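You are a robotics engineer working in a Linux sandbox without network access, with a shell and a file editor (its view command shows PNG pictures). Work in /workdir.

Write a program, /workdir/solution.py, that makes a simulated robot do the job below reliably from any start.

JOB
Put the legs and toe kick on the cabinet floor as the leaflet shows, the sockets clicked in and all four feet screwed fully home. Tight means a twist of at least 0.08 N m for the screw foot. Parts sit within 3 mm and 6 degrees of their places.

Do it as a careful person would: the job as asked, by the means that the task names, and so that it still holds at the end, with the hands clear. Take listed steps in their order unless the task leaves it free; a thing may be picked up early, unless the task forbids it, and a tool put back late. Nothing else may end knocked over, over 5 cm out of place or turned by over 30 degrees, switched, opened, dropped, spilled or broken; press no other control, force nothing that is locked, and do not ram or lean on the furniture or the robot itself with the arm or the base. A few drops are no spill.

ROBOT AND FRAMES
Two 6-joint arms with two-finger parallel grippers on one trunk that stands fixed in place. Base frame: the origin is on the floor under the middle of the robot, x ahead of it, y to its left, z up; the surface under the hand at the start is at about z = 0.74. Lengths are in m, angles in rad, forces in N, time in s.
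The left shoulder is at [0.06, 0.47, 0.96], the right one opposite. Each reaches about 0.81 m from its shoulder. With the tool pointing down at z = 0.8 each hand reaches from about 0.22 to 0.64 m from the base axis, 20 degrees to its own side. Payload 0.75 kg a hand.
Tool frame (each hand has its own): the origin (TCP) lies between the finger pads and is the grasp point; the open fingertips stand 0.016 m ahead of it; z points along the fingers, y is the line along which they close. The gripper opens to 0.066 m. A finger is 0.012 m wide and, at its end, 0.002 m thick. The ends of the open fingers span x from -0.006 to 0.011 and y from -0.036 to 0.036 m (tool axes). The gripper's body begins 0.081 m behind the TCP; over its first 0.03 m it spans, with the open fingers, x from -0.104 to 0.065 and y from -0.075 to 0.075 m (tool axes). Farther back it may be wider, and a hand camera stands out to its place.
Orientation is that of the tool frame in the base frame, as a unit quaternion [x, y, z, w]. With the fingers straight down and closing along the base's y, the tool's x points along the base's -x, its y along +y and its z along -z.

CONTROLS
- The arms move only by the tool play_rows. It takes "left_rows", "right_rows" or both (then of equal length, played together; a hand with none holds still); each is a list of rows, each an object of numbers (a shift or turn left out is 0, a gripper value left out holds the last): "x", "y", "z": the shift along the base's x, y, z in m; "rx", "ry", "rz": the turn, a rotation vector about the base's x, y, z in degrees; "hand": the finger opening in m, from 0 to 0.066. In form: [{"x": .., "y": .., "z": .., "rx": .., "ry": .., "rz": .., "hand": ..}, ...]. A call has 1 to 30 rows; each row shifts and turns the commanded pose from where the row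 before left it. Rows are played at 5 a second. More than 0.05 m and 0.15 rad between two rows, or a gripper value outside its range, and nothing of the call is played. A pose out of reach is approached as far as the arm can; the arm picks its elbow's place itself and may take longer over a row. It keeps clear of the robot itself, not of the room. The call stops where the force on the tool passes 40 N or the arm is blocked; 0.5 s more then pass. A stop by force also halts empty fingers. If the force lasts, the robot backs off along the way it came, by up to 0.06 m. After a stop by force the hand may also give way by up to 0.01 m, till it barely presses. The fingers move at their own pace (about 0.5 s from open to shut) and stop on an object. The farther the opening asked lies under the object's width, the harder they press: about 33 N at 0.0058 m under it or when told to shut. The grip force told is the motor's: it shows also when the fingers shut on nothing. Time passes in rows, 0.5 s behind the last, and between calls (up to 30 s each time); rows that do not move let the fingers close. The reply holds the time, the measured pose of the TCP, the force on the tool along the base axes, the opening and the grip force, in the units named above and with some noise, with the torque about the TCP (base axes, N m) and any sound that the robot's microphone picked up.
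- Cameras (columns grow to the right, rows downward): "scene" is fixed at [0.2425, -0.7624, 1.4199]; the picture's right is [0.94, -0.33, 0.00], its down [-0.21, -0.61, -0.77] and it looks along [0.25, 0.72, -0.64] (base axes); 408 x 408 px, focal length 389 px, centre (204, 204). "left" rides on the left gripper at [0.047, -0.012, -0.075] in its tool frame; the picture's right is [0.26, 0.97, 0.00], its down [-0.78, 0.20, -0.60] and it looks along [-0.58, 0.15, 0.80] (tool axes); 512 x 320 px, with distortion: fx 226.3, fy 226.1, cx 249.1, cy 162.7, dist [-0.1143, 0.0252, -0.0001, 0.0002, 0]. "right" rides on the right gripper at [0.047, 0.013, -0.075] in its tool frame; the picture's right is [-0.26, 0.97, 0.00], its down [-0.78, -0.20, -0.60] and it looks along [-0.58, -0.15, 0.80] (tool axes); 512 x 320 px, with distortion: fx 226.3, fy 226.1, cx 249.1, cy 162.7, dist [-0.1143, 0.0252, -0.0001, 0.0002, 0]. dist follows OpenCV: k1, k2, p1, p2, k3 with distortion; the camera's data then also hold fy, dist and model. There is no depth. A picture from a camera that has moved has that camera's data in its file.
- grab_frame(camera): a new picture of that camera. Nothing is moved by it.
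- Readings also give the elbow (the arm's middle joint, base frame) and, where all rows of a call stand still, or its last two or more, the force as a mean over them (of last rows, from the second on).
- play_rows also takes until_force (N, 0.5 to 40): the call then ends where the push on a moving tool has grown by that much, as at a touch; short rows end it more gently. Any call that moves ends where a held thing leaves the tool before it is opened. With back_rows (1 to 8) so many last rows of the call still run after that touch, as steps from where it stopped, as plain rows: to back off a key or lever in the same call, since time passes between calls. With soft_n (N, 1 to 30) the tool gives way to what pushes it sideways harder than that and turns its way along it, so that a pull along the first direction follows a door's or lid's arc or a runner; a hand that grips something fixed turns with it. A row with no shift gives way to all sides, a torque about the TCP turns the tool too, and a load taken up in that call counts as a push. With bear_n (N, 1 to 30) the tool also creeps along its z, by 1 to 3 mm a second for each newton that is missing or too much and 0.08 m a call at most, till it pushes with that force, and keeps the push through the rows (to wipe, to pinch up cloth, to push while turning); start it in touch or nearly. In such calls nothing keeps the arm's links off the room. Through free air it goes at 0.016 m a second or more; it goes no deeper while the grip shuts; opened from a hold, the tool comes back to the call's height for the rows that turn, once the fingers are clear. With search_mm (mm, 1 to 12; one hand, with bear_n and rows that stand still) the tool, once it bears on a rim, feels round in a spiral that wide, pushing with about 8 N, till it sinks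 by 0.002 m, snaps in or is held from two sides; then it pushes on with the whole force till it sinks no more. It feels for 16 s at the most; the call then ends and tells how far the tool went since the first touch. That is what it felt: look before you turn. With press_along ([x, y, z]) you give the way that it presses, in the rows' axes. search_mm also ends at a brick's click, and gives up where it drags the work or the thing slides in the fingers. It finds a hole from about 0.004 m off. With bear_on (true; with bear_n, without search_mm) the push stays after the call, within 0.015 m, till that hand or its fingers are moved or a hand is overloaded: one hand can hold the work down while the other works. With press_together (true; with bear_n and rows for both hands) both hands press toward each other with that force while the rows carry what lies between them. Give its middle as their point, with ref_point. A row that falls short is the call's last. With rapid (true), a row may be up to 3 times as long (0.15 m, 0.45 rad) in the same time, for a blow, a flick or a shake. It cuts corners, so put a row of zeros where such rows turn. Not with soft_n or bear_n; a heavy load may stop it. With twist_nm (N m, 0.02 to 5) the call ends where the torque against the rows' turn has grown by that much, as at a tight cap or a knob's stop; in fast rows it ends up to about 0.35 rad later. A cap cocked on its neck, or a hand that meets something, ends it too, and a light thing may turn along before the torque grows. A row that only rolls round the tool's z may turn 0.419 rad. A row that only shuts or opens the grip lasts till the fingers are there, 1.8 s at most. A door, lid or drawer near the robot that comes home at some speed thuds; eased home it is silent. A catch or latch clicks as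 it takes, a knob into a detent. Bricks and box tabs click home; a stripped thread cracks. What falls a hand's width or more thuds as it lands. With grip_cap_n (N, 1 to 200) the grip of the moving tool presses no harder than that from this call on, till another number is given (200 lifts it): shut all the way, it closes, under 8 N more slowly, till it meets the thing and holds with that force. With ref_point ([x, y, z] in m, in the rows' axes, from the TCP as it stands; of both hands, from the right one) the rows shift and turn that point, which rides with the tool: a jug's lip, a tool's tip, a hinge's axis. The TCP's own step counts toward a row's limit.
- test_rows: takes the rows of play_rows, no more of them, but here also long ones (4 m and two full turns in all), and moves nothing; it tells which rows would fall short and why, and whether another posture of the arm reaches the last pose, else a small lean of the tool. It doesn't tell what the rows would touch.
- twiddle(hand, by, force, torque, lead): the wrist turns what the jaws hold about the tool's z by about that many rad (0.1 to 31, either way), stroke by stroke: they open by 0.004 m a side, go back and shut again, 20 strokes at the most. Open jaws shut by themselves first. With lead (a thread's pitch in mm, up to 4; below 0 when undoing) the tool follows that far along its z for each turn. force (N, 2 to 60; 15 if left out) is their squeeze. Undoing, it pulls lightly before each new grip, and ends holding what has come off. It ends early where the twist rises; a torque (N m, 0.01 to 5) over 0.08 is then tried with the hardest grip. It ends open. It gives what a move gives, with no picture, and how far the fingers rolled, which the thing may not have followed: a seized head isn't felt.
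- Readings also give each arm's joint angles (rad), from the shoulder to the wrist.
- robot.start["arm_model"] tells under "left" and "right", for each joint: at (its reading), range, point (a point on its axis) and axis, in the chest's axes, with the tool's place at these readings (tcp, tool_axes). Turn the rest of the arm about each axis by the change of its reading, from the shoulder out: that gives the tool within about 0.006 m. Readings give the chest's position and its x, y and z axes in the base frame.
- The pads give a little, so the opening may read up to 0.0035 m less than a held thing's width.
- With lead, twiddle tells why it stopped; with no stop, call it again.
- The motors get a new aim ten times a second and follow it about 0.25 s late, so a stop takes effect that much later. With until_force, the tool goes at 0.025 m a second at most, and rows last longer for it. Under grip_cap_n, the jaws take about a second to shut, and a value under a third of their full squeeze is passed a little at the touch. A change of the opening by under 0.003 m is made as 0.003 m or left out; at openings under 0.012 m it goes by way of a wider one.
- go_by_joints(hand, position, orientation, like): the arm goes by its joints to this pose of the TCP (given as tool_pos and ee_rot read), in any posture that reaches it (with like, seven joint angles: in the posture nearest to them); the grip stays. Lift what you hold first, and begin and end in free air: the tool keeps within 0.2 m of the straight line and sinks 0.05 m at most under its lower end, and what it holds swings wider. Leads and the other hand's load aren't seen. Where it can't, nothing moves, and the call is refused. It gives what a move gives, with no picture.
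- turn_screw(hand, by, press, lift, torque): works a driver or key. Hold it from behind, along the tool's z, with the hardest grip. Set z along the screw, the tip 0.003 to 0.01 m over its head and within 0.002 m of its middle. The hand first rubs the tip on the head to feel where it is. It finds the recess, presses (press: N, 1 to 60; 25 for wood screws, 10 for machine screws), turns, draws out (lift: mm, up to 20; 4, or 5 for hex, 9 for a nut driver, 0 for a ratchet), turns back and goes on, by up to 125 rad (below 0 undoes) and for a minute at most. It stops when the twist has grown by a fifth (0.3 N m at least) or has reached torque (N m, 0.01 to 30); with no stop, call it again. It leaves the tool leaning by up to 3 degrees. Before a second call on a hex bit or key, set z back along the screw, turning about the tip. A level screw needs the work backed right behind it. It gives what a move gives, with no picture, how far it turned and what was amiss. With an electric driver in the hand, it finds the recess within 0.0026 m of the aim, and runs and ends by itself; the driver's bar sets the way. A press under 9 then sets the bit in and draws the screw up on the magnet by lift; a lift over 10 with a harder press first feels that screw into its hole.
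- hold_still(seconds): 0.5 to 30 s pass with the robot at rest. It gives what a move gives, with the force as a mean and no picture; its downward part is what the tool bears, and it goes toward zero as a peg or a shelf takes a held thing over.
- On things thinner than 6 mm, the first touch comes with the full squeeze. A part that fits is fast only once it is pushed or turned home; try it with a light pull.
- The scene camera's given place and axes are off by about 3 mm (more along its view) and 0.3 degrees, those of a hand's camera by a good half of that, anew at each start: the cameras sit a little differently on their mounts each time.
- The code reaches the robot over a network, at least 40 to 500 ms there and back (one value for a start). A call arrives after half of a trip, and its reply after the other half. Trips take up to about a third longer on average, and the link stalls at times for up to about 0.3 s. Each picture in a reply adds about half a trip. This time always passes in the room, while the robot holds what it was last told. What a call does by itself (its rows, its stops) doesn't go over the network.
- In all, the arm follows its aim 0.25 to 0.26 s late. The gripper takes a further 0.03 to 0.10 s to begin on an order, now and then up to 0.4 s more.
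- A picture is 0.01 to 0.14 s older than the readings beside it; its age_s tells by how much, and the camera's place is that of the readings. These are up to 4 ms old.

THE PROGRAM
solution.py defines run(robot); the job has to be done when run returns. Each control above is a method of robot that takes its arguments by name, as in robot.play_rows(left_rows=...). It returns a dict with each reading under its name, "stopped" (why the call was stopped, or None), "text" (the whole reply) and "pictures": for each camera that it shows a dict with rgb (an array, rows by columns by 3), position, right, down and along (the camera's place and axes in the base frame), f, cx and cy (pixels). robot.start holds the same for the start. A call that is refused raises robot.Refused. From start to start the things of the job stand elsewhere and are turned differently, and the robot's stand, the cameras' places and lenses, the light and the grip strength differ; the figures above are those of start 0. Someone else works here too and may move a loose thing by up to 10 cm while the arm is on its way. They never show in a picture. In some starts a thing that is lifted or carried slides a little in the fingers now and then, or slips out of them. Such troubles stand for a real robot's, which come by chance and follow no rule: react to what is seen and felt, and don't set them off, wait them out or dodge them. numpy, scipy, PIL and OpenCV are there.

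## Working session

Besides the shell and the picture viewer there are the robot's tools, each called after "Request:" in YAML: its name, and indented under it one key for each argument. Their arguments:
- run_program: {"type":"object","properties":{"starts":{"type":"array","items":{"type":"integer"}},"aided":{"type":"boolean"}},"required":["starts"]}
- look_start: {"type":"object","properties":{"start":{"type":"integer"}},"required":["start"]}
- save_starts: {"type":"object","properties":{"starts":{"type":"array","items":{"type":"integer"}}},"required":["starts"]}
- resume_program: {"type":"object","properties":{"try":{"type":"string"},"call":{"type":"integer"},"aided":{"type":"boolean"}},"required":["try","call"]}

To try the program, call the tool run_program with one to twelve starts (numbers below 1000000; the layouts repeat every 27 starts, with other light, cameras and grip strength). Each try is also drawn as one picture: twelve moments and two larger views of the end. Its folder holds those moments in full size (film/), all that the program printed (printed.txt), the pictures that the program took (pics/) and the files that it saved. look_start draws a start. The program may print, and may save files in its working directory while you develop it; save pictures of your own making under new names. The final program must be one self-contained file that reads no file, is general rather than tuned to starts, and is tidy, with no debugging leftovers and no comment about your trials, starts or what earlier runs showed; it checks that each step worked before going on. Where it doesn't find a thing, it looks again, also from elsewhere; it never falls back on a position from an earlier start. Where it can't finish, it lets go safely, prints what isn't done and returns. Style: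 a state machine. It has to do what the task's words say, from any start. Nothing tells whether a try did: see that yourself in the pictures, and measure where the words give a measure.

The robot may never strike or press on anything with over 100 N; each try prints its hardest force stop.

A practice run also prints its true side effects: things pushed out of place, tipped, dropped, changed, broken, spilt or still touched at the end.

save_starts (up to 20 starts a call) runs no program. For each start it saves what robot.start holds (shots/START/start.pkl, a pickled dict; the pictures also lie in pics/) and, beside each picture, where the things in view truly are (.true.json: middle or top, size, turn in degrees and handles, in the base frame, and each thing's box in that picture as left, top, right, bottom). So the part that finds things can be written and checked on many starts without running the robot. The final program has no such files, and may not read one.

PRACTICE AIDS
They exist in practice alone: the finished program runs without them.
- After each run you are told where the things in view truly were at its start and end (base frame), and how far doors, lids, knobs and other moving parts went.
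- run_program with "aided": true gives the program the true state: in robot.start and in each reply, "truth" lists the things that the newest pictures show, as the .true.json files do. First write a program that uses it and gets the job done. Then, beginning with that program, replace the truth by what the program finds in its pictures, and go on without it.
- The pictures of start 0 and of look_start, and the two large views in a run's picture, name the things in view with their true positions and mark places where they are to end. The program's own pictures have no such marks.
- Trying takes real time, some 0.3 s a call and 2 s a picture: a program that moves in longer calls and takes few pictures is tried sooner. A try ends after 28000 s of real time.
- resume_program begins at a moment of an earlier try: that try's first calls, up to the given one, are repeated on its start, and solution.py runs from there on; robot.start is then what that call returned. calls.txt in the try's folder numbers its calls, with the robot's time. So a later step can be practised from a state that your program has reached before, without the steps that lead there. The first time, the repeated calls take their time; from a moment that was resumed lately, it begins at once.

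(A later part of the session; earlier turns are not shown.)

```bash
cd /workdir && ls && wc -l src/*.py && cat src/10_geometry.py src/20_shapes.py
```

```text
exp
lay.py
off.py
pics
plansim.py
runs
sheet.py
shots
solution.py
src
start0
tools.py
v
  111 src/10_geometry.py
  193 src/20_shapes.py
  215 src/40_arm.py
  199 src/50_vision.py
  109 src/55_finders.py
  310 src/60_plan.py
  356 src/70_skills.py
  172 src/80_job.py
 1665 total
"""Fit four sockets, four legs, the toe kick and four screw feet to the cabinet floor.

The hand cameras find the things, and the floor's known outline serves to calibrate the arms.
A state machine (class Job) then works through the leaflet's steps and checks each of them.
Units are metres, radians and newtons; poses are in the base frame unless named otherwise.
"""
from enum import Enum, auto
from functools import lru_cache
from itertools import islice, product

import cv2
import numpy as np
from scipy.optimize import least_squares
from scipy.spatial.transform import Rotation

TABLE = 0.74
UP = np.array([0.0, 0.0, 1.0])
DOWN = np.diag([-1.0, 1.0, -1.0])


class Trouble(Exception):
    """A step did not work; the state machine takes stock and tries again."""


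# ---------------------------------------------------------------- poses

def rot_x(angle):
    c, s = np.cos(angle), np.sin(angle)
    return np.array([[1, 0, 0], [0, c, -s], [0, s, c]])


def rot_y(angle):
    c, s = np.cos(angle), np.sin(angle)
    return np.array([[c, 0, s], [0, 1, 0], [-s, 0, c]])


def rot_z(angle):
    c, s = np.cos(angle), np.sin(angle)
    return np.array([[c, -s, 0], [s, c, 0], [0, 0, 1]])


def matrix_of(turn):
    return cv2.Rodrigues(np.array(turn, float))[0]


def turn_of(matrix):
    return Rotation.from_matrix(matrix).as_rotvec()


def length(vectors):
    return np.linalg.norm(vectors, axis=-1)


def unit(vectors):
    return vectors / np.maximum(length(vectors), 1e-12)[..., None]


def wrap(angle):
    return (angle + np.pi) % (2 * np.pi) - np.pi


def circle(count):
    """Level unit vectors, evenly spread."""
    angles = np.arange(count) * 2 * np.pi / count
    return np.c_[np.cos(angles), np.sin(angles), np.zeros(count)]


def lattice(*axes):
    """All combinations of the values given for each coordinate."""
    return np.stack(np.meshgrid(*axes, indexing="ij"), -1).reshape(-1, len(axes)).astype(float)


class Pose:
    """A place p and an orientation R; `pose @ x` carries another pose or points along."""

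    def __init__(self, p, R=np.eye(3)):
        self.p, self.R = np.array(p, float), R

    def __matmul__(self, other):
        if isinstance(other, Pose):
            return Pose(self @ other.p, self.R @ other.R)
        return np.asarray(other) @ self.R.T + self.p

    @property
    def inverse(self):
        return Pose(-self.R.T @ self.p, self.R.T)

    @property
    def yaw(self):
        return np.arctan2(self.R[1, 0], self.R[0, 0])

    @property
    def lean(self):
        """Angle between the own z axis and the vertical."""
        return np.arccos(np.clip(self.R[2, 2], -1, 1))

    def shifted(self, shift):
        return Pose(self.p + shift, self.R)

    def nudged(self, twist):
        """Shifted by twist[:3] and turned about its own origin by twist[3:]."""
        return Pose(self.p + twist[:3], matrix_of(twist[3:]) @ self.R)

    def way_to(self, other):
        return np.r_[other.p - self.p, turn_of(other.R @ self.R.T)]


def upright(x, y, z=TABLE, yaw=0.0):
    return Pose([x, y, z], rot_z(yaw))


# ---------------------------------------------------------------- shapes

class Cylinder:
    def __init__(self, radius, low, high, x=0.0, y=0.0):
        self.radius, self.half = radius, (high - low) / 2
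        self.middle = np.array([x, y, (low + high) / 2])
        levels = np.linspace(-self.half, self.half, 2 + int(self.half / 0.008))
        self.skin = np.vstack([self.middle + circle(16) * radius + z * UP for z in levels])

    def distance(self, points):
        d = points - self.middle
        return box_distance(np.stack([length(d[..., :2]) - self.radius, abs(d[..., 2]) - self.half], -1))

    def crossed(self, eye, rays):
        """Which of the rays from the eye meet the solid."""
        eye = eye - self.middle
        square = (rays[:, :2] ** 2).sum(1) + 1e-18
        nearest = -(rays[:, :2] @ eye[:2]) / square
        room = nearest ** 2 - (eye[:2] @ eye[:2] - self.radius ** 2) / square
        chord = np.sqrt(np.maximum(room, 0))
        caps = (np.array([[-self.half], [self.half]]) - eye[2]) / (rays[:, 2] + 1e-12)
        return np.maximum(nearest - chord, caps.min(0)) < np.minimum(nearest + chord, caps.max(0))

    def edges(self, eye):
        """Points of the silhouette, their tangents and directions that lead out of the solid."""
        eye, around, found = eye - self.middle, circle(48), []
        for sign in (-1, 1):
            rim = around * self.radius + sign * self.half * UP
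            keep = (around @ eye > self.radius) != (sign * eye[2] > self.half)
            found.append((rim[keep], np.cross(UP, around[keep]), around[keep] + sign * UP))
        if length(eye[:2]) > 1.05 * self.radius:
            levels = np.arange(0.002 - self.half, self.half - 0.001, 0.003)[:, None]
            for sign in (-1, 1):
                out = rot_z(sign * np.arccos(self.radius / length(eye[:2]))) @ unit(eye * [1, 1, 0])
                side = out * self.radius + levels * UP
                found.append((side, 0 * side + UP, 0 * side + out))
        points, tangents, outward = map(np.vstack, zip(*found))
        return points + self.middle, tangents, outward


class Box:
    def __init__(self, low, high):
        self.middle, self.half = np.add(low, high) / 2, np.subtract(high, low) / 2
        self.skin = self.middle + lattice(*[np.linspace(-h, h, 2 + int(h / 0.01)) for h in self.half])

    def distance(self, points):
        return box_distance(abs(points - self.middle) - self.half)

    def crossed(self, eye, rays):
        walls = (np.array([-self.half, self.half])[:, None] + self.middle - eye) / (rays + 1e-12)
        return walls.min(0).max(1) < walls.max(0).min(1)

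    def edges(self, eye):
        eye, axes, found = eye - self.middle, np.eye(3), []
        for along, first, second in product(range(3), (-1, 1), (-1, 1)):
            i, j = (along + 1) % 3, (along + 2) % 3
            if (first * eye[i] > self.half[i]) != (second * eye[j] > self.half[j]):
                out = first * axes[i] + second * axes[j]
                steps = np.arange(0.003 - self.half[along], self.half[along] - 0.002, 0.004)[:, None]
                edge = out * self.half + steps * axes[along]
                found.append((edge, 0 * edge + axes[along], 0 * edge + out))
        points, tangents, outward = map(np.vstack, zip(*found))
        return points + self.middle, tangents, outward


def box_distance(beyond):
    """Signed distance, from how far a point lies beyond each pair of faces."""
    return length(np.maximum(beyond, 0)) + np.minimum(beyond.max(-1), 0)


def across(eye, points, tangents, outward):
    """For edge points, the outward direction square to both the edge and the line of sight."""
    normals = unit(np.cross(tangents, points - eye))
    return normals * np.sign((normals * outward).sum(1))[:, None]


class Shape:
    """A union of boxes and upright cylinders, with its origin at the bottom."""

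    def __init__(self, name, pieces, grip_width=0.0):
        self.name, self.pieces, self.grip_width = name, pieces, grip_width
        self.skin = np.vstack([piece.skin for piece in pieces])
        self.height = self.skin[:, 2].max()
        self.radius = length(self.skin[:, :2]).max()

    def distance(self, points):
        return np.min([piece.distance(points) for piece in self.pieces], 0)

    def outline(self, eye):
        """The silhouette as seen from the eye: points and outward normals."""
        points, tangents, outward = map(np.vstack, zip(*[piece.edges(eye) for piece in self.pieces]))
        normals = across(eye, points, tangents, outward)
        rays = points + 0.0007 * normals - eye
        free = ~np.any([piece.crossed(eye, rays) for piece in self.pieces], 0)
        return points[free], normals[free]


HOLES = np.array([[-0.11, -0.05, 0], [0.11, -0.05, 0], [-0.11, 0.08, 0], [0.11, 0.08, 0]])
FLOOR_HALF = np.array([0.152, 0.12, 0.0])
FLOOR_THICKNESS = 0.018
HOLE_RADIUS = 0.0146


class FloorShape(Shape):
    """The floor, told by the edges of its top face; its FRONT edge lies toward -y."""

    def __init__(self):
        super().__init__("cabinet floor", [Box(-FLOOR_HALF, FLOOR_HALF + FLOOR_THICKNESS * UP)])
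        points, outward = [], []
        for sign in (-1, 1):
            for side, out in ((lattice(np.arange(-0.146, 0.147, 0.004), [sign * FLOOR_HALF[1]], [0]), [0, sign, 0]),
                              (lattice([sign * FLOOR_HALF[0]], np.arange(-0.114, 0.115, 0.004), [0]), [sign, 0, 0])):
                points.append(side)
                outward.append(0 * side + out)
        for hole in HOLES:
            points.append(hole + HOLE_RADIUS * circle(32))
            outward.append(-circle(32))
        self.rim, self.outward = np.vstack(points) + FLOOR_THICKNESS * UP, np.vstack(outward)

    def outline(self, eye):
        return self.rim, across(eye, self.rim, np.cross(UP, self.outward), self.outward)


class Part(Shape):
    """A small round part: (radius, low, high) steps along its axis, and a bore in its top."""

    def __init__(self, name, steps, bore, grip_height):
        super().__init__(name, [Cylinder(*step) for step in steps], 2 * steps[-1][0])
        self.bore, self.grip_height = bore, grip_height

    def outline(self, eye):
        points, normals = super().outline(eye)
        if self.bore and eye[2] > self.height:
            rim = self.bore * circle(32) + self.height * UP
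            points = np.vstack([points, rim])
            normals = np.vstack([normals, across(eye, rim, np.cross(UP, circle(32)), circle(32))])
        return points, normals


class Taper:
    """The hull between two sets of corners; it only serves as something that moves."""

    def __init__(self, first, second):
        self.skin = np.linspace(first, second, 7).reshape(-1, 3)


def fingers(opening):
    """Blade and knuckle of both fingers, in the tool frame."""
    def section(half_width, inner, outer, z, sign):
        return lattice([-half_width, 0, half_width], sign * (opening / 2 + np.array([inner, outer])), [z])

    return [Taper(section(*first, sign), section(*second, sign)) for sign in (-1, 1) for first, second in (
        ((0.0065, 0.0005, 0.0027, 0.0172), (0.021, 0.002, 0.021, -0.045)),
        ((0.027, 0.002, 0.024, -0.046), (0.027, 0.002, 0.024, -0.08)))]


@lru_cache
def hand_shape(opening):
    return Shape("hand", fingers(opening) + [
        Box([-0.025, -0.075, -0.1], [0.025, 0.075, -0.078]), Box([0.03, -0.035, -0.095], [0.065, 0.035, -0.072]),
        Box([-0.104, -0.025, -0.14], [-0.03, 0.025, -0.095]), Box([-0.04, -0.029, -0.23], [0.04, 0.029, -0.1])])


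class Thing:
    """A shape at a pose."""

    def __init__(self, shape, pose):
        self.shape, self.pose = shape, pose

    @property
    def skin(self):
        return self.pose @ self.shape.skin

    def distance(self, points):
        return self.shape.distance(self.pose.inverse @ points)


RING_OFFSET, RING_LOW, RING_HIGH = 0.0365, 0.044, 0.058

FLOOR = FloorShape()
SOCKET = Part("socket", [(0.014, 0, 0.010), (0.028, 0.010, 0.015), (0.020, 0.015, 0.041)], 0.0165, 0.035)
LEG = Part("leg", [(0.016, 0, 0.085)], 0.0125, 0.070)
FOOT = Part("foot", [(0.011, 0, 0.018), (0.023, 0.018, 0.034)], 0, 0.033)
KICK = Shape("toe kick", [Box([-0.152, -0.006, 0], [0.152, 0.006, 0.082])]
             + [Cylinder(0.0215, RING_LOW, RING_HIGH, x, RING_OFFSET) for x in HOLES[:2, 0]], 0.012)

# Where each kind of part ends up, over its hole in the floor's frame, and how deep it goes in.
SEAT_HEIGHT = {SOCKET: 0.008, LEG: 0.023, FOOT: 0.099}
SEAT_DEPTH = {SOCKET: 0.010, LEG: 0.026, FOOT: 0.009}
THREAD_LENGTH, THREAD_PITCH = 0.009, 0.003
KICK_SEAT = Pose([0, HOLES[0, 1] - RING_OFFSET, FLOOR_THICKNESS])
```

```bash
cd /workdir && cat src/40_arm.py src/50_vision.py
```

```text
# ---------------------------------------------------------------- arms

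UPPER_ARM, ELBOW_SET = np.hypot(0.05955, 0.3), np.arctan2(0.05955, 0.3)
FOREARM, WRIST_TO_TCP = 0.3, 0.1997
JOINT_LOW = np.array([-2.9, -1.2, 0.42, -2.9, -1.7, -2.95])
JOINT_HIGH = np.array([2.9, 1.19, 2.9, 2.9, 2.1, 2.95])
STIFFNESS = np.array([32, 200, 170, 7.8, 28, 7.8])
OPEN = 0.066
# How far the true arm may differ from its readings: joint zeros, bending under its own weight,
# link lengths, lean and place of the shoulder, place and aim of the camera.
ERROR_SPREAD = np.repeat([0.02, 0.05, 0.02, 0.01, 0.003, 0.006, 0.006, 0.002, 0.005], [3, 3, 2, 2, 2, 2, 3, 3, 3])


def weight_on(q):
    """Measures of the gravity torque on the second to fifth joint."""
    upper, fore = q[1] + ELBOW_SET, q[1] + q[2]
    hand = np.cos(q[4]) * np.sin(fore) + np.sin(q[4]) * np.cos(q[3]) * np.cos(fore)
    elbow = 1.27 * FOREARM * np.sin(fore) + 0.054 * hand
    return np.array([2.05 * UPPER_ARM * np.sin(upper) + elbow, elbow,
                     -np.sin(q[3]) * np.sin(q[4]) * np.sin(fore),
                     np.cos(q[4]) * np.cos(q[3]) * np.sin(fore) + np.sin(q[4]) * np.cos(fore)])


def sag(q):
    """How far the joints hang beyond their aim."""
    return np.array([0, 0.004 + 0.023 * weight_on(q)[0], 0.007, 0, 0, 0])


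def stiction(q):
    """How far the aim must lead a joint before it moves."""
    return np.array([0.003, 0.008 + 0.011 * weight_on(q)[0], 0.006, 0.004, 0.005, 0.004])


class Chain:
    """Kinematics of one arm, from its joint readings to its tool, with a set of errors."""

    def __init__(self, side, errors=0 * ERROR_SPREAD):
        self.errors = errors
        self.shoulder = Pose(errors[14:17] + [0.06, 0.47 * side, 0.96], matrix_of([*errors[12:14], 0]))
        self.upper, self.fore = UPPER_ARM + errors[10], FOREARM + errors[11]

    def bend(self, q):
        return self.errors[:6] + np.r_[0, self.errors[6:10] * (weight_on(q) - [0.6, 0.35, 0, 0]), 0]

    def pose(self, q):
        q = q + self.bend(q)
        upper, fore = (rot_z(q[0]) @ rot_y(q[1] + angle) for angle in (ELBOW_SET, q[2]))
        hand = fore @ rot_z(q[3]) @ rot_y(q[4]) @ rot_z(q[5])
        return self.shoulder @ Pose((self.upper * upper + self.fore * fore + WRIST_TO_TCP * hand)[:, 2], hand)

    def solve(self, pose):
        """Joint readings for a tool pose, elbow up; a stretched arm if it is too far."""
        pose = self.shoulder.inverse @ pose
        wrist = pose @ [0, 0, -WRIST_TO_TCP]
        cosine = (wrist @ wrist - self.upper ** 2 - self.fore ** 2) / (2 * self.upper * self.fore)
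        elbow = np.arccos(np.clip(cosine, -1, 1))
        upper = (np.arctan2(length(wrist[:2]), wrist[2])
                 - np.arctan2(self.fore * np.sin(elbow), self.upper + self.fore * np.cos(elbow)))
        swing = np.arctan2(wrist[1], wrist[0])
        hand = (rot_z(swing) @ rot_y(upper + elbow)).T @ pose.R
        q = np.array([swing, upper - ELBOW_SET, elbow + ELBOW_SET, np.arctan2(hand[1, 2], hand[0, 2]),
                      np.arccos(np.clip(hand[2, 2], -1, 1)), np.arctan2(hand[2, 1], -hand[2, 0])])
        return q - self.bend(q - self.bend(q))

    def joints(self, pose):
        """As solve, but None where the arm cannot take that pose."""
        q = self.solve(pose)
        return q if np.all((q > JOINT_LOW) & (q < JOINT_HIGH)) else None

    def give(self, q, force):
        """How far the aim must lead the joints for the tool to push with this force."""
        here = self.pose(q).p
        return np.array([(self.pose(q + 1e-4 * d).p - here) @ force / 1e-4 for d in np.eye(6)]) / STIFFNESS


def camera_pose(picture):
    axes = np.array([picture["right"], picture["down"], picture["along"]], float).T
    return Pose(picture["position"], Rotation.from_matrix(axes).as_matrix())


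class Arm:
    """One arm: its readings, and moves that allow for the sag and friction of its joints."""

    def __init__(self, robot, name):
        self.robot, self.name = robot, name
        self.side = 1 if name == "left" else -1
        self.ideal = self.chain = Chain(self.side)
        self.heard, self.mat = "", None
        self.carried = None  # a Thing whose pose is in the tool frame
        self.note(robot.start)
        self.mount = self.ideal.pose(self.q).inverse @ camera_pose(robot.start["pictures"][name])
        self.aim, self.lead = self.q - sag(self.q), np.zeros(6)

    def note(self, reply):
        self.q = self.ideal.solve(Pose(reply[self.name + "_tool_pos"],
                                       Rotation.from_quat(reply[self.name + "_ee_rot"]).as_matrix()))
        self.opening = reply[self.name + "_opening"]
        self.force = np.array(reply.get(self.name + "_mean force", reply[self.name + "_contact_force"]))
        self.heard += " ".join(line for line in reply["text"].split("\n") if "heard" in line)

    @property
    def pose(self):
        return self.chain.pose(self.q)

    def camera_on(self, chain):
        """The camera's pose in the tool frame."""
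        return self.mount.nudged(chain.errors[17:])

    def stance(self, place, tilt=0.0):
        """Tool pose at a place, fingers down but tilted away from the shoulder."""
        away = place - self.chain.shoulder.p
        return Pose(place, rot_z(np.arctan2(away[1], away[0])) @ rot_y(-tilt) @ DOWN)

    def viewpoint(self, target, height, tilt, spin, lean=0):
        """A tool pose at a height from which the camera sees a spot of the table past the fingers.

        The angles are in degrees and mirrored for the right arm; the tilt grows until the arm reaches.
        """
        target = np.array([*target[:2], TABLE])
        for angle in np.radians(np.arange(tilt, 70, 5)):
            R = self.stance(target, angle).R @ rot_x(np.radians(lean * self.side)) @ rot_z(np.radians(-spin * self.side))
            eye, sight = R @ self.mount.p, R @ self.mount.R @ [0, -0.3, 1]
            pose = Pose(target - eye - sight * (TABLE - height - eye[2]) / sight[2], R)
            q = self.chain.joints(pose)
            if q is not None and q[2] > 0.55:
                return pose
        return None

    def engage(self):
        """Command a known pose, which all later rows count from."""
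        self.aim, self.lead = self.q - sag(self.q), np.zeros(6)
        pose = self.ideal.pose(self.aim)
        self.note(self.robot.go_by_joints(hand=self.name, position=pose.p.tolist(),
                                          orientation=Rotation.from_matrix(pose.R).as_quat().tolist()))

    def play(self, aims, hand=None, rest=0, **options):
        """Command these joint aims one after another; returns why that was stopped, if it was."""
        steps, last = [], self.aim
        for aim in aims:
            way = self.ideal.pose(last).way_to(self.ideal.pose(aim))
            turn = 0.13 if abs(aim - last)[:5].any() else 0.3
            count = 1 + int(max(length(way[:3]) / 0.04, length(way[3:]) / turn, abs(aim - last).max() / turn))
            steps += list(np.linspace(last, aim, count + 1)[1:])
            last = aim
        steps += [last] * rest
        for first in range(0, len(steps), 30):
            rows = []
            for aim in steps[first:first + 30]:
                way = self.ideal.pose(self.aim).way_to(self.ideal.pose(aim))
                rows.append(dict(zip(("x", "y", "z", "rx", "ry", "rz"), np.r_[way[:3], np.degrees(way[3:])].tolist())))
                self.lead = np.clip(self.lead + aim + sag(aim) - self.aim - sag(self.aim), -stiction(aim), stiction(aim))
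                self.aim = aim
            if hand is not None:
                rows[0]["hand"] = float(hand)
            reply = self.robot.play_rows(**{self.name + "_rows": rows}, **options)
            self.note(reply)
            if reply["stopped"]:
                self.aim, self.lead = self.q.copy(), np.zeros(6)
            if self.carried and self.opening < self.carried.shape.grip_width - 0.006:
                lost, self.carried = self.carried, None
                raise Trouble(f"the {lost.shape.name} slipped out of the {self.name} hand")
            if reply["stopped"]:
                return reply["stopped"]
        return None

    def follow(self, path, **options):
        """Bring the joints themselves along a path, by aims that lead them."""
        aims, last, aim, lead = [], self.q, self.aim, self.lead
        for q in path:
            moves = abs(q - last) > 0.0015
            needed = np.where(moves, np.sign(q - last) * stiction(q), lead)
            aim = aim + (q - last) * moves + 0.85 * (needed - lead) - (sag(q) - sag(last))
            aims.append(aim)
            last, lead = np.where(moves, q, last), needed
        stopped = self.play(aims, **options)
        if not stopped:
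            self.lead = lead
        return stopped

    def line(self, start, goal, step=0.02):
        """Joint path for a straight way of the tool, or None if part of it is out of reach."""
        way = start.way_to(goal)
        count = 1 + int(max(length(way[:3]) / step, length(way[3:]) / 0.12))
        path = [self.chain.joints(start.nudged(way * (i + 1) / count)) for i in range(count)]
        return None if any(q is None for q in path) else path

    def move(self, goal, step=0.02, **options):
        path = self.line(self.pose, goal, step)
        if path is None:
            raise Trouble(f"the {self.name} arm does not reach a pose")
        return self.follow(path, **options)

    def settle(self, goal, within=0.0008, tries=4):
        """Correct until the tool is at the goal; returns the way that is left."""
        for _ in range(tries):
            way = self.pose.way_to(goal)
            if length(way[:2]) < within and abs(way[2]) < 2.5 * within and length(way[3:]) < 15 * within:
                break
            self.move(goal, rest=1)
        return self.pose.way_to(goal)

    def set_fingers(self, opening):
        self.play([], hand=opening, rest=3)

    def press(self, force):
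        """Press straight down with about this force, from where the tool is; 0 eases off."""
        give = self.chain.give(self.q, -UP)
        lead = np.sign(give * force) * stiction(self.q) * (abs(give) > 2e-4)
        return self.play([self.q - sag(self.q) + give * force + lead], rest=2)

    def roll(self, angle, **options):
        """Turn the last joint alone to this reading."""
        return self.play([np.r_[self.aim[:5], angle]], **options)


# ---------------------------------------------------------------- seeing

MAT_SPOTS = lattice(np.arange(0.27, 0.75, 0.012), np.arange(-0.56, 0.56, 0.012), [TABLE])
FREE_TWISTS = np.eye(6)
LEVEL_TWISTS = FREE_TWISTS[[0, 1, 5]]


def ramp(value, low, high):
    return np.clip((value - low) / (high - low), 0, 1)


def sample(image, pixels):
    """Values of an image between its pixels; NaN outside of it."""
    where = np.clip(pixels, -9, 9999).astype(np.float32).reshape(-1, 1, 2)
    parts = [cv2.remap(image, where[i:i + 30000], None, cv2.INTER_LINEAR, borderValue=(np.nan,) * 4)
             for i in range(0, len(where), 30000)]
    return np.concatenate(parts or [np.zeros(0)]).reshape(pixels.shape[:-1] + image.shape[2:])


class View:
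    """A hand camera's picture, its colours taken relative to those of the table's mat."""

    def __init__(self, arm, picture):
        self.arm = arm
        self.q = arm.ideal.solve(camera_pose(picture) @ arm.mount.inverse)
        self.focal = np.array([picture["f"], picture["fy"]])
        self.centre = np.array([picture["cx"], picture["cy"]]) - 0.5
        self.distortion = picture["dist"][:2]
        self.colour = cv2.GaussianBlur(picture["rgb"].astype(np.float32), (0, 0), 0.7)
        self.update()
        self.fingers = np.zeros(self.colour.shape[:2], np.uint8)
        for piece in fingers(arm.opening):
            self.paint(self.fingers, self.tool @ piece.skin)
        self.colour /= self.mat_colour()

    def update(self):
        self.tool = self.arm.chain.pose(self.q)
        self.pose = self.tool @ self.arm.camera_on(self.arm.chain)

    def mat_colour(self):
        """The mat is the least red of the bright things on the table; its hue is steady for a camera."""
        spots = sample(self.hiding(self.colour), self.pixels(MAT_SPOTS)) + 0.01
        spots = spots[~np.isnan(spots[:, 0])]
        if self.arm.mat is None:
            spots = spots[spots[:, 1] > 0.35 * np.percentile(spots[:, 1], 85)]
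            redness = spots[:, 0] / spots[:, 1]
            self.arm.mat = np.median(spots[redness < np.percentile(redness, 8) + 0.05], 0)
        spots = spots / self.arm.mat
        spots = spots[(abs(spots / spots[:, 1:2] - 1).max(1) < 0.04) & (spots[:, 1] > 0.6)]
        return self.arm.mat * (np.median(spots, 0) if len(spots) > 15 else 1)

    def bent(self, flat):
        square = (flat ** 2).sum(-1, keepdims=True)
        return flat * (1 + self.distortion[0] * square + self.distortion[1] * square ** 2) * self.focal + self.centre

    def flat(self, points):
        local = self.pose.inverse @ points
        return local[..., :2] / np.maximum(local[..., 2:], 1e-3)

    def pixels(self, points):
        return self.bent(self.flat(points))

    def paint(self, mask, points):
        """Fill in the convex hull of some points."""
        points = points[(points - self.pose.p) @ self.pose.R[:, 2] > 0.004]
        if len(points) > 2:
            hull = cv2.convexHull(self.flat(points).astype(np.float32))[:, 0]
            rim = np.linspace(hull, np.roll(hull, -1, 0), 12, axis=1).reshape(-1, 2)
            cv2.fillPoly(mask, [np.clip(self.bent(rim), -5000, 5000).round().astype(np.int32)], 1)

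    def cover(self, thing):
        """Count a thing in the hand as one of the fingers."""
        for piece in thing.shape.pieces:
            self.paint(self.fingers, thing.pose @ piece.skin)

    def hiding(self, image, things=()):
        """The image with NaN where the fingers or these things are."""
        mask = self.fingers.copy()
        for thing in things:
            for piece in thing.shape.pieces:
                self.paint(mask, thing.pose @ piece.skin)
        image = image.astype(np.float32)
        image[cv2.dilate(mask, np.ones((7, 7), np.uint8)) > 0] = np.nan
        return image


def find_edges(view, image, points, normals, reach):
    """Search across predicted edge points for the steepest outward fall of an image.

    Returns the offsets in pixels, how sure each one is (0 to 1, NaN if hidden) and pixels per metre.
    """
    pixels = view.pixels(points)
    direction = (view.pixels(points + 1e-4 * normals) - pixels) / 1e-4
    offsets = np.arange(-reach - 1, reach + 1.1, 0.5)
    profile = sample(image, pixels[:, None] + offsets[:, None] * unit(direction)[:, None])
    fall, offsets = profile[:, :-2] - profile[:, 2:], offsets[1:-1]
    if fall.ndim == 3:
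        fall = length(fall)
    hidden = np.isnan(fall[:, len(offsets) // 2])
    peaks = (fall[:, 1:-1] >= fall[:, :-2]) & (fall[:, 1:-1] > fall[:, 2:])
    merit = np.where(peaks, fall[:, 1:-1], 0) * np.exp(-0.5 * (offsets[1:-1] / reach) ** 2)
    rows, best = np.arange(len(points)), merit.argmax(1)
    before, peak, after = (np.nan_to_num(fall[rows, best + i]) for i in range(3))
    found = offsets[best + 1] + np.clip(0.25 * (before - after) / np.minimum(before - 2 * peak + after, -1e-9), -1, 1)
    sure = ramp(peak, 0.015, 0.06) * peaks[rows, best]
    return found, np.where(hidden, np.nan, sure), np.maximum(length(direction), 1)


class Fit:
    """Moves a shape along some twists until its outline lies on the edges in the pictures.

    pose is the result, information its inverse covariance from the pictures alone, count the
    number of outline points that were found and share their part of all that were in sight.
    """

    def __init__(self, shape, pose, views, images, twists, spread, reaches):
        self.pose, moved, prior = pose, np.zeros(len(twists)), np.diag(1 / np.square(spread))
        for reach in reaches:
            slopes, offsets, sure = self.measure(shape, views, images, reach)
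            slopes, weights, step = slopes @ twists.T, sure, 0 * moved
            for width in max(reach / 4, 0.4) * np.array([3, 2, 1, 1]):
                weights = sure / (width ** 2 + (offsets - slopes @ step) ** 2)
                self.information = slopes.T @ (slopes * weights[:, None])
                step = np.linalg.solve(self.information + prior, slopes.T @ (weights * offsets) - prior @ moved)
            self.pose, moved = self.pose.nudged(step @ twists), moved + step
        self.count = sure[abs(offsets - slopes @ step) < 1].sum()
        self.share = self.count / max(len(sure), 1)

    def measure(self, shape, views, images, reach):
        found = []
        for view, image in zip(views, images):
            points, normals = shape.outline(self.pose.inverse @ view.pose.p)
            points, normals = self.pose @ points, normals @ self.pose.R.T
            offsets, sure, scale = find_edges(view, image, points, normals, reach)
            slopes = np.c_[normals, np.cross(points - self.pose.p, normals)] * scale[:, None]
            found.append(np.c_[slopes, offsets, sure][~np.isnan(sure)])
        found = np.vstack(found)
        return found[:, :6], found[:, 6], found[:, 7]


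def mean_seen(values, least=1):
    """Mean over the first axis of the values that are not NaN; NaN if there are too few."""
    seen = (~np.isnan(values)).sum(0)
    return np.where(seen >= least, np.nansum(values, 0) / np.maximum(seen, 1), np.nan)


def woodiness(colour):
    return ramp(colour[..., 0], 1.5, 1.8) * ramp(colour[..., 0] / (colour[..., 2] + 0.01), 1.15, 1.3)


def spot_floor(views):
    """Rough pose of the floor, by matching its shape to the wood seen from above."""
    cell = 0.004
    xs, ys = np.arange(0.1, 0.8, cell), np.arange(-0.5, 0.5, cell)
    spots = lattice(xs, ys, [TABLE + FLOOR_THICKNESS])
    wood = mean_seen(np.array([sample(v.hiding(woodiness(v.colour)), v.pixels(spots)) for v in views]))
    wood = np.nan_to_num(2 * wood - 1).reshape(len(xs), len(ys)).astype(np.float32)
    near = lattice(*[np.arange(-54, 55) * cell] * 2, [0])
    best = (-np.inf, None)
    for yaw in np.radians(np.arange(0, 360, 3)):
        local = near @ rot_z(yaw)
        beyond = (abs(local) - FLOOR_HALF)[:, :2].max(1)
        pattern = np.select([length(local[:, None] - HOLES).min(1) < HOLE_RADIUS, beyond < -0.02, beyond < 0, beyond < 0.02],
                            [-1, 0.3, 1, -1]).reshape(109, 109)
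        score = cv2.filter2D(wood, -1, pattern.astype(np.float32), borderType=cv2.BORDER_CONSTANT)
        if score.max() > best[0]:
            best = (score.max(), upright(*spots[score.argmax(), :2], yaw=yaw))
    return best[1]


def fit_floor(view, guess, others=(), spread=(0.01, 0.01, 0.01, 0.03, 0.03, 0.03), reaches=(12, 8, 5, 3, 2, 2)):
    """The floor's pose as it appears to one camera, which also takes up that arm's errors."""
    image = view.hiding(np.minimum(view.colour[..., 0], 3), others)
    return Fit(FLOOR, guess, [view], [image], FREE_TWISTS, spread, reaches)


def calibrate(arms, sightings, floor):
    """Give the arms the errors that best explain (view, floor fit) pairs; returns the floor's pose."""
    jitter = np.diag(np.repeat([0.0003, 0.0012], 3) ** 2)
    records = [(view, view.pose.inverse @ fit.pose,
                np.linalg.cholesky(np.linalg.inv(4 * np.linalg.inv(fit.information) + jitter)).T) for view, fit in sightings]

    def unpack(values):
        errors = values[3:].reshape(len(arms), -1) * ERROR_SPREAD
        return floor.nudged(0.01 * values[:3] @ LEVEL_TWISTS), {a: Chain(a.side, e) for a, e in zip(arms, errors)}

    def misfit(values):
        pose, chains = unpack(values)
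        misses = [weight @ pose.way_to(chains[v.arm].pose(v.q) @ v.arm.camera_on(chains[v.arm]) @ seen)
                  for v, seen, weight in records]
        return np.r_[values[3:], np.concatenate([miss / (1 + miss @ miss / 50) ** 0.25 for miss in misses])]

    start = np.concatenate([np.zeros(3)] + [arm.chain.errors / ERROR_SPREAD for arm in arms])
    floor, chains = unpack(least_squares(misfit, start, ftol=1e-4, max_nfev=8).x)
    for arm in arms:
        arm.chain = chains[arm]
    return floor
```

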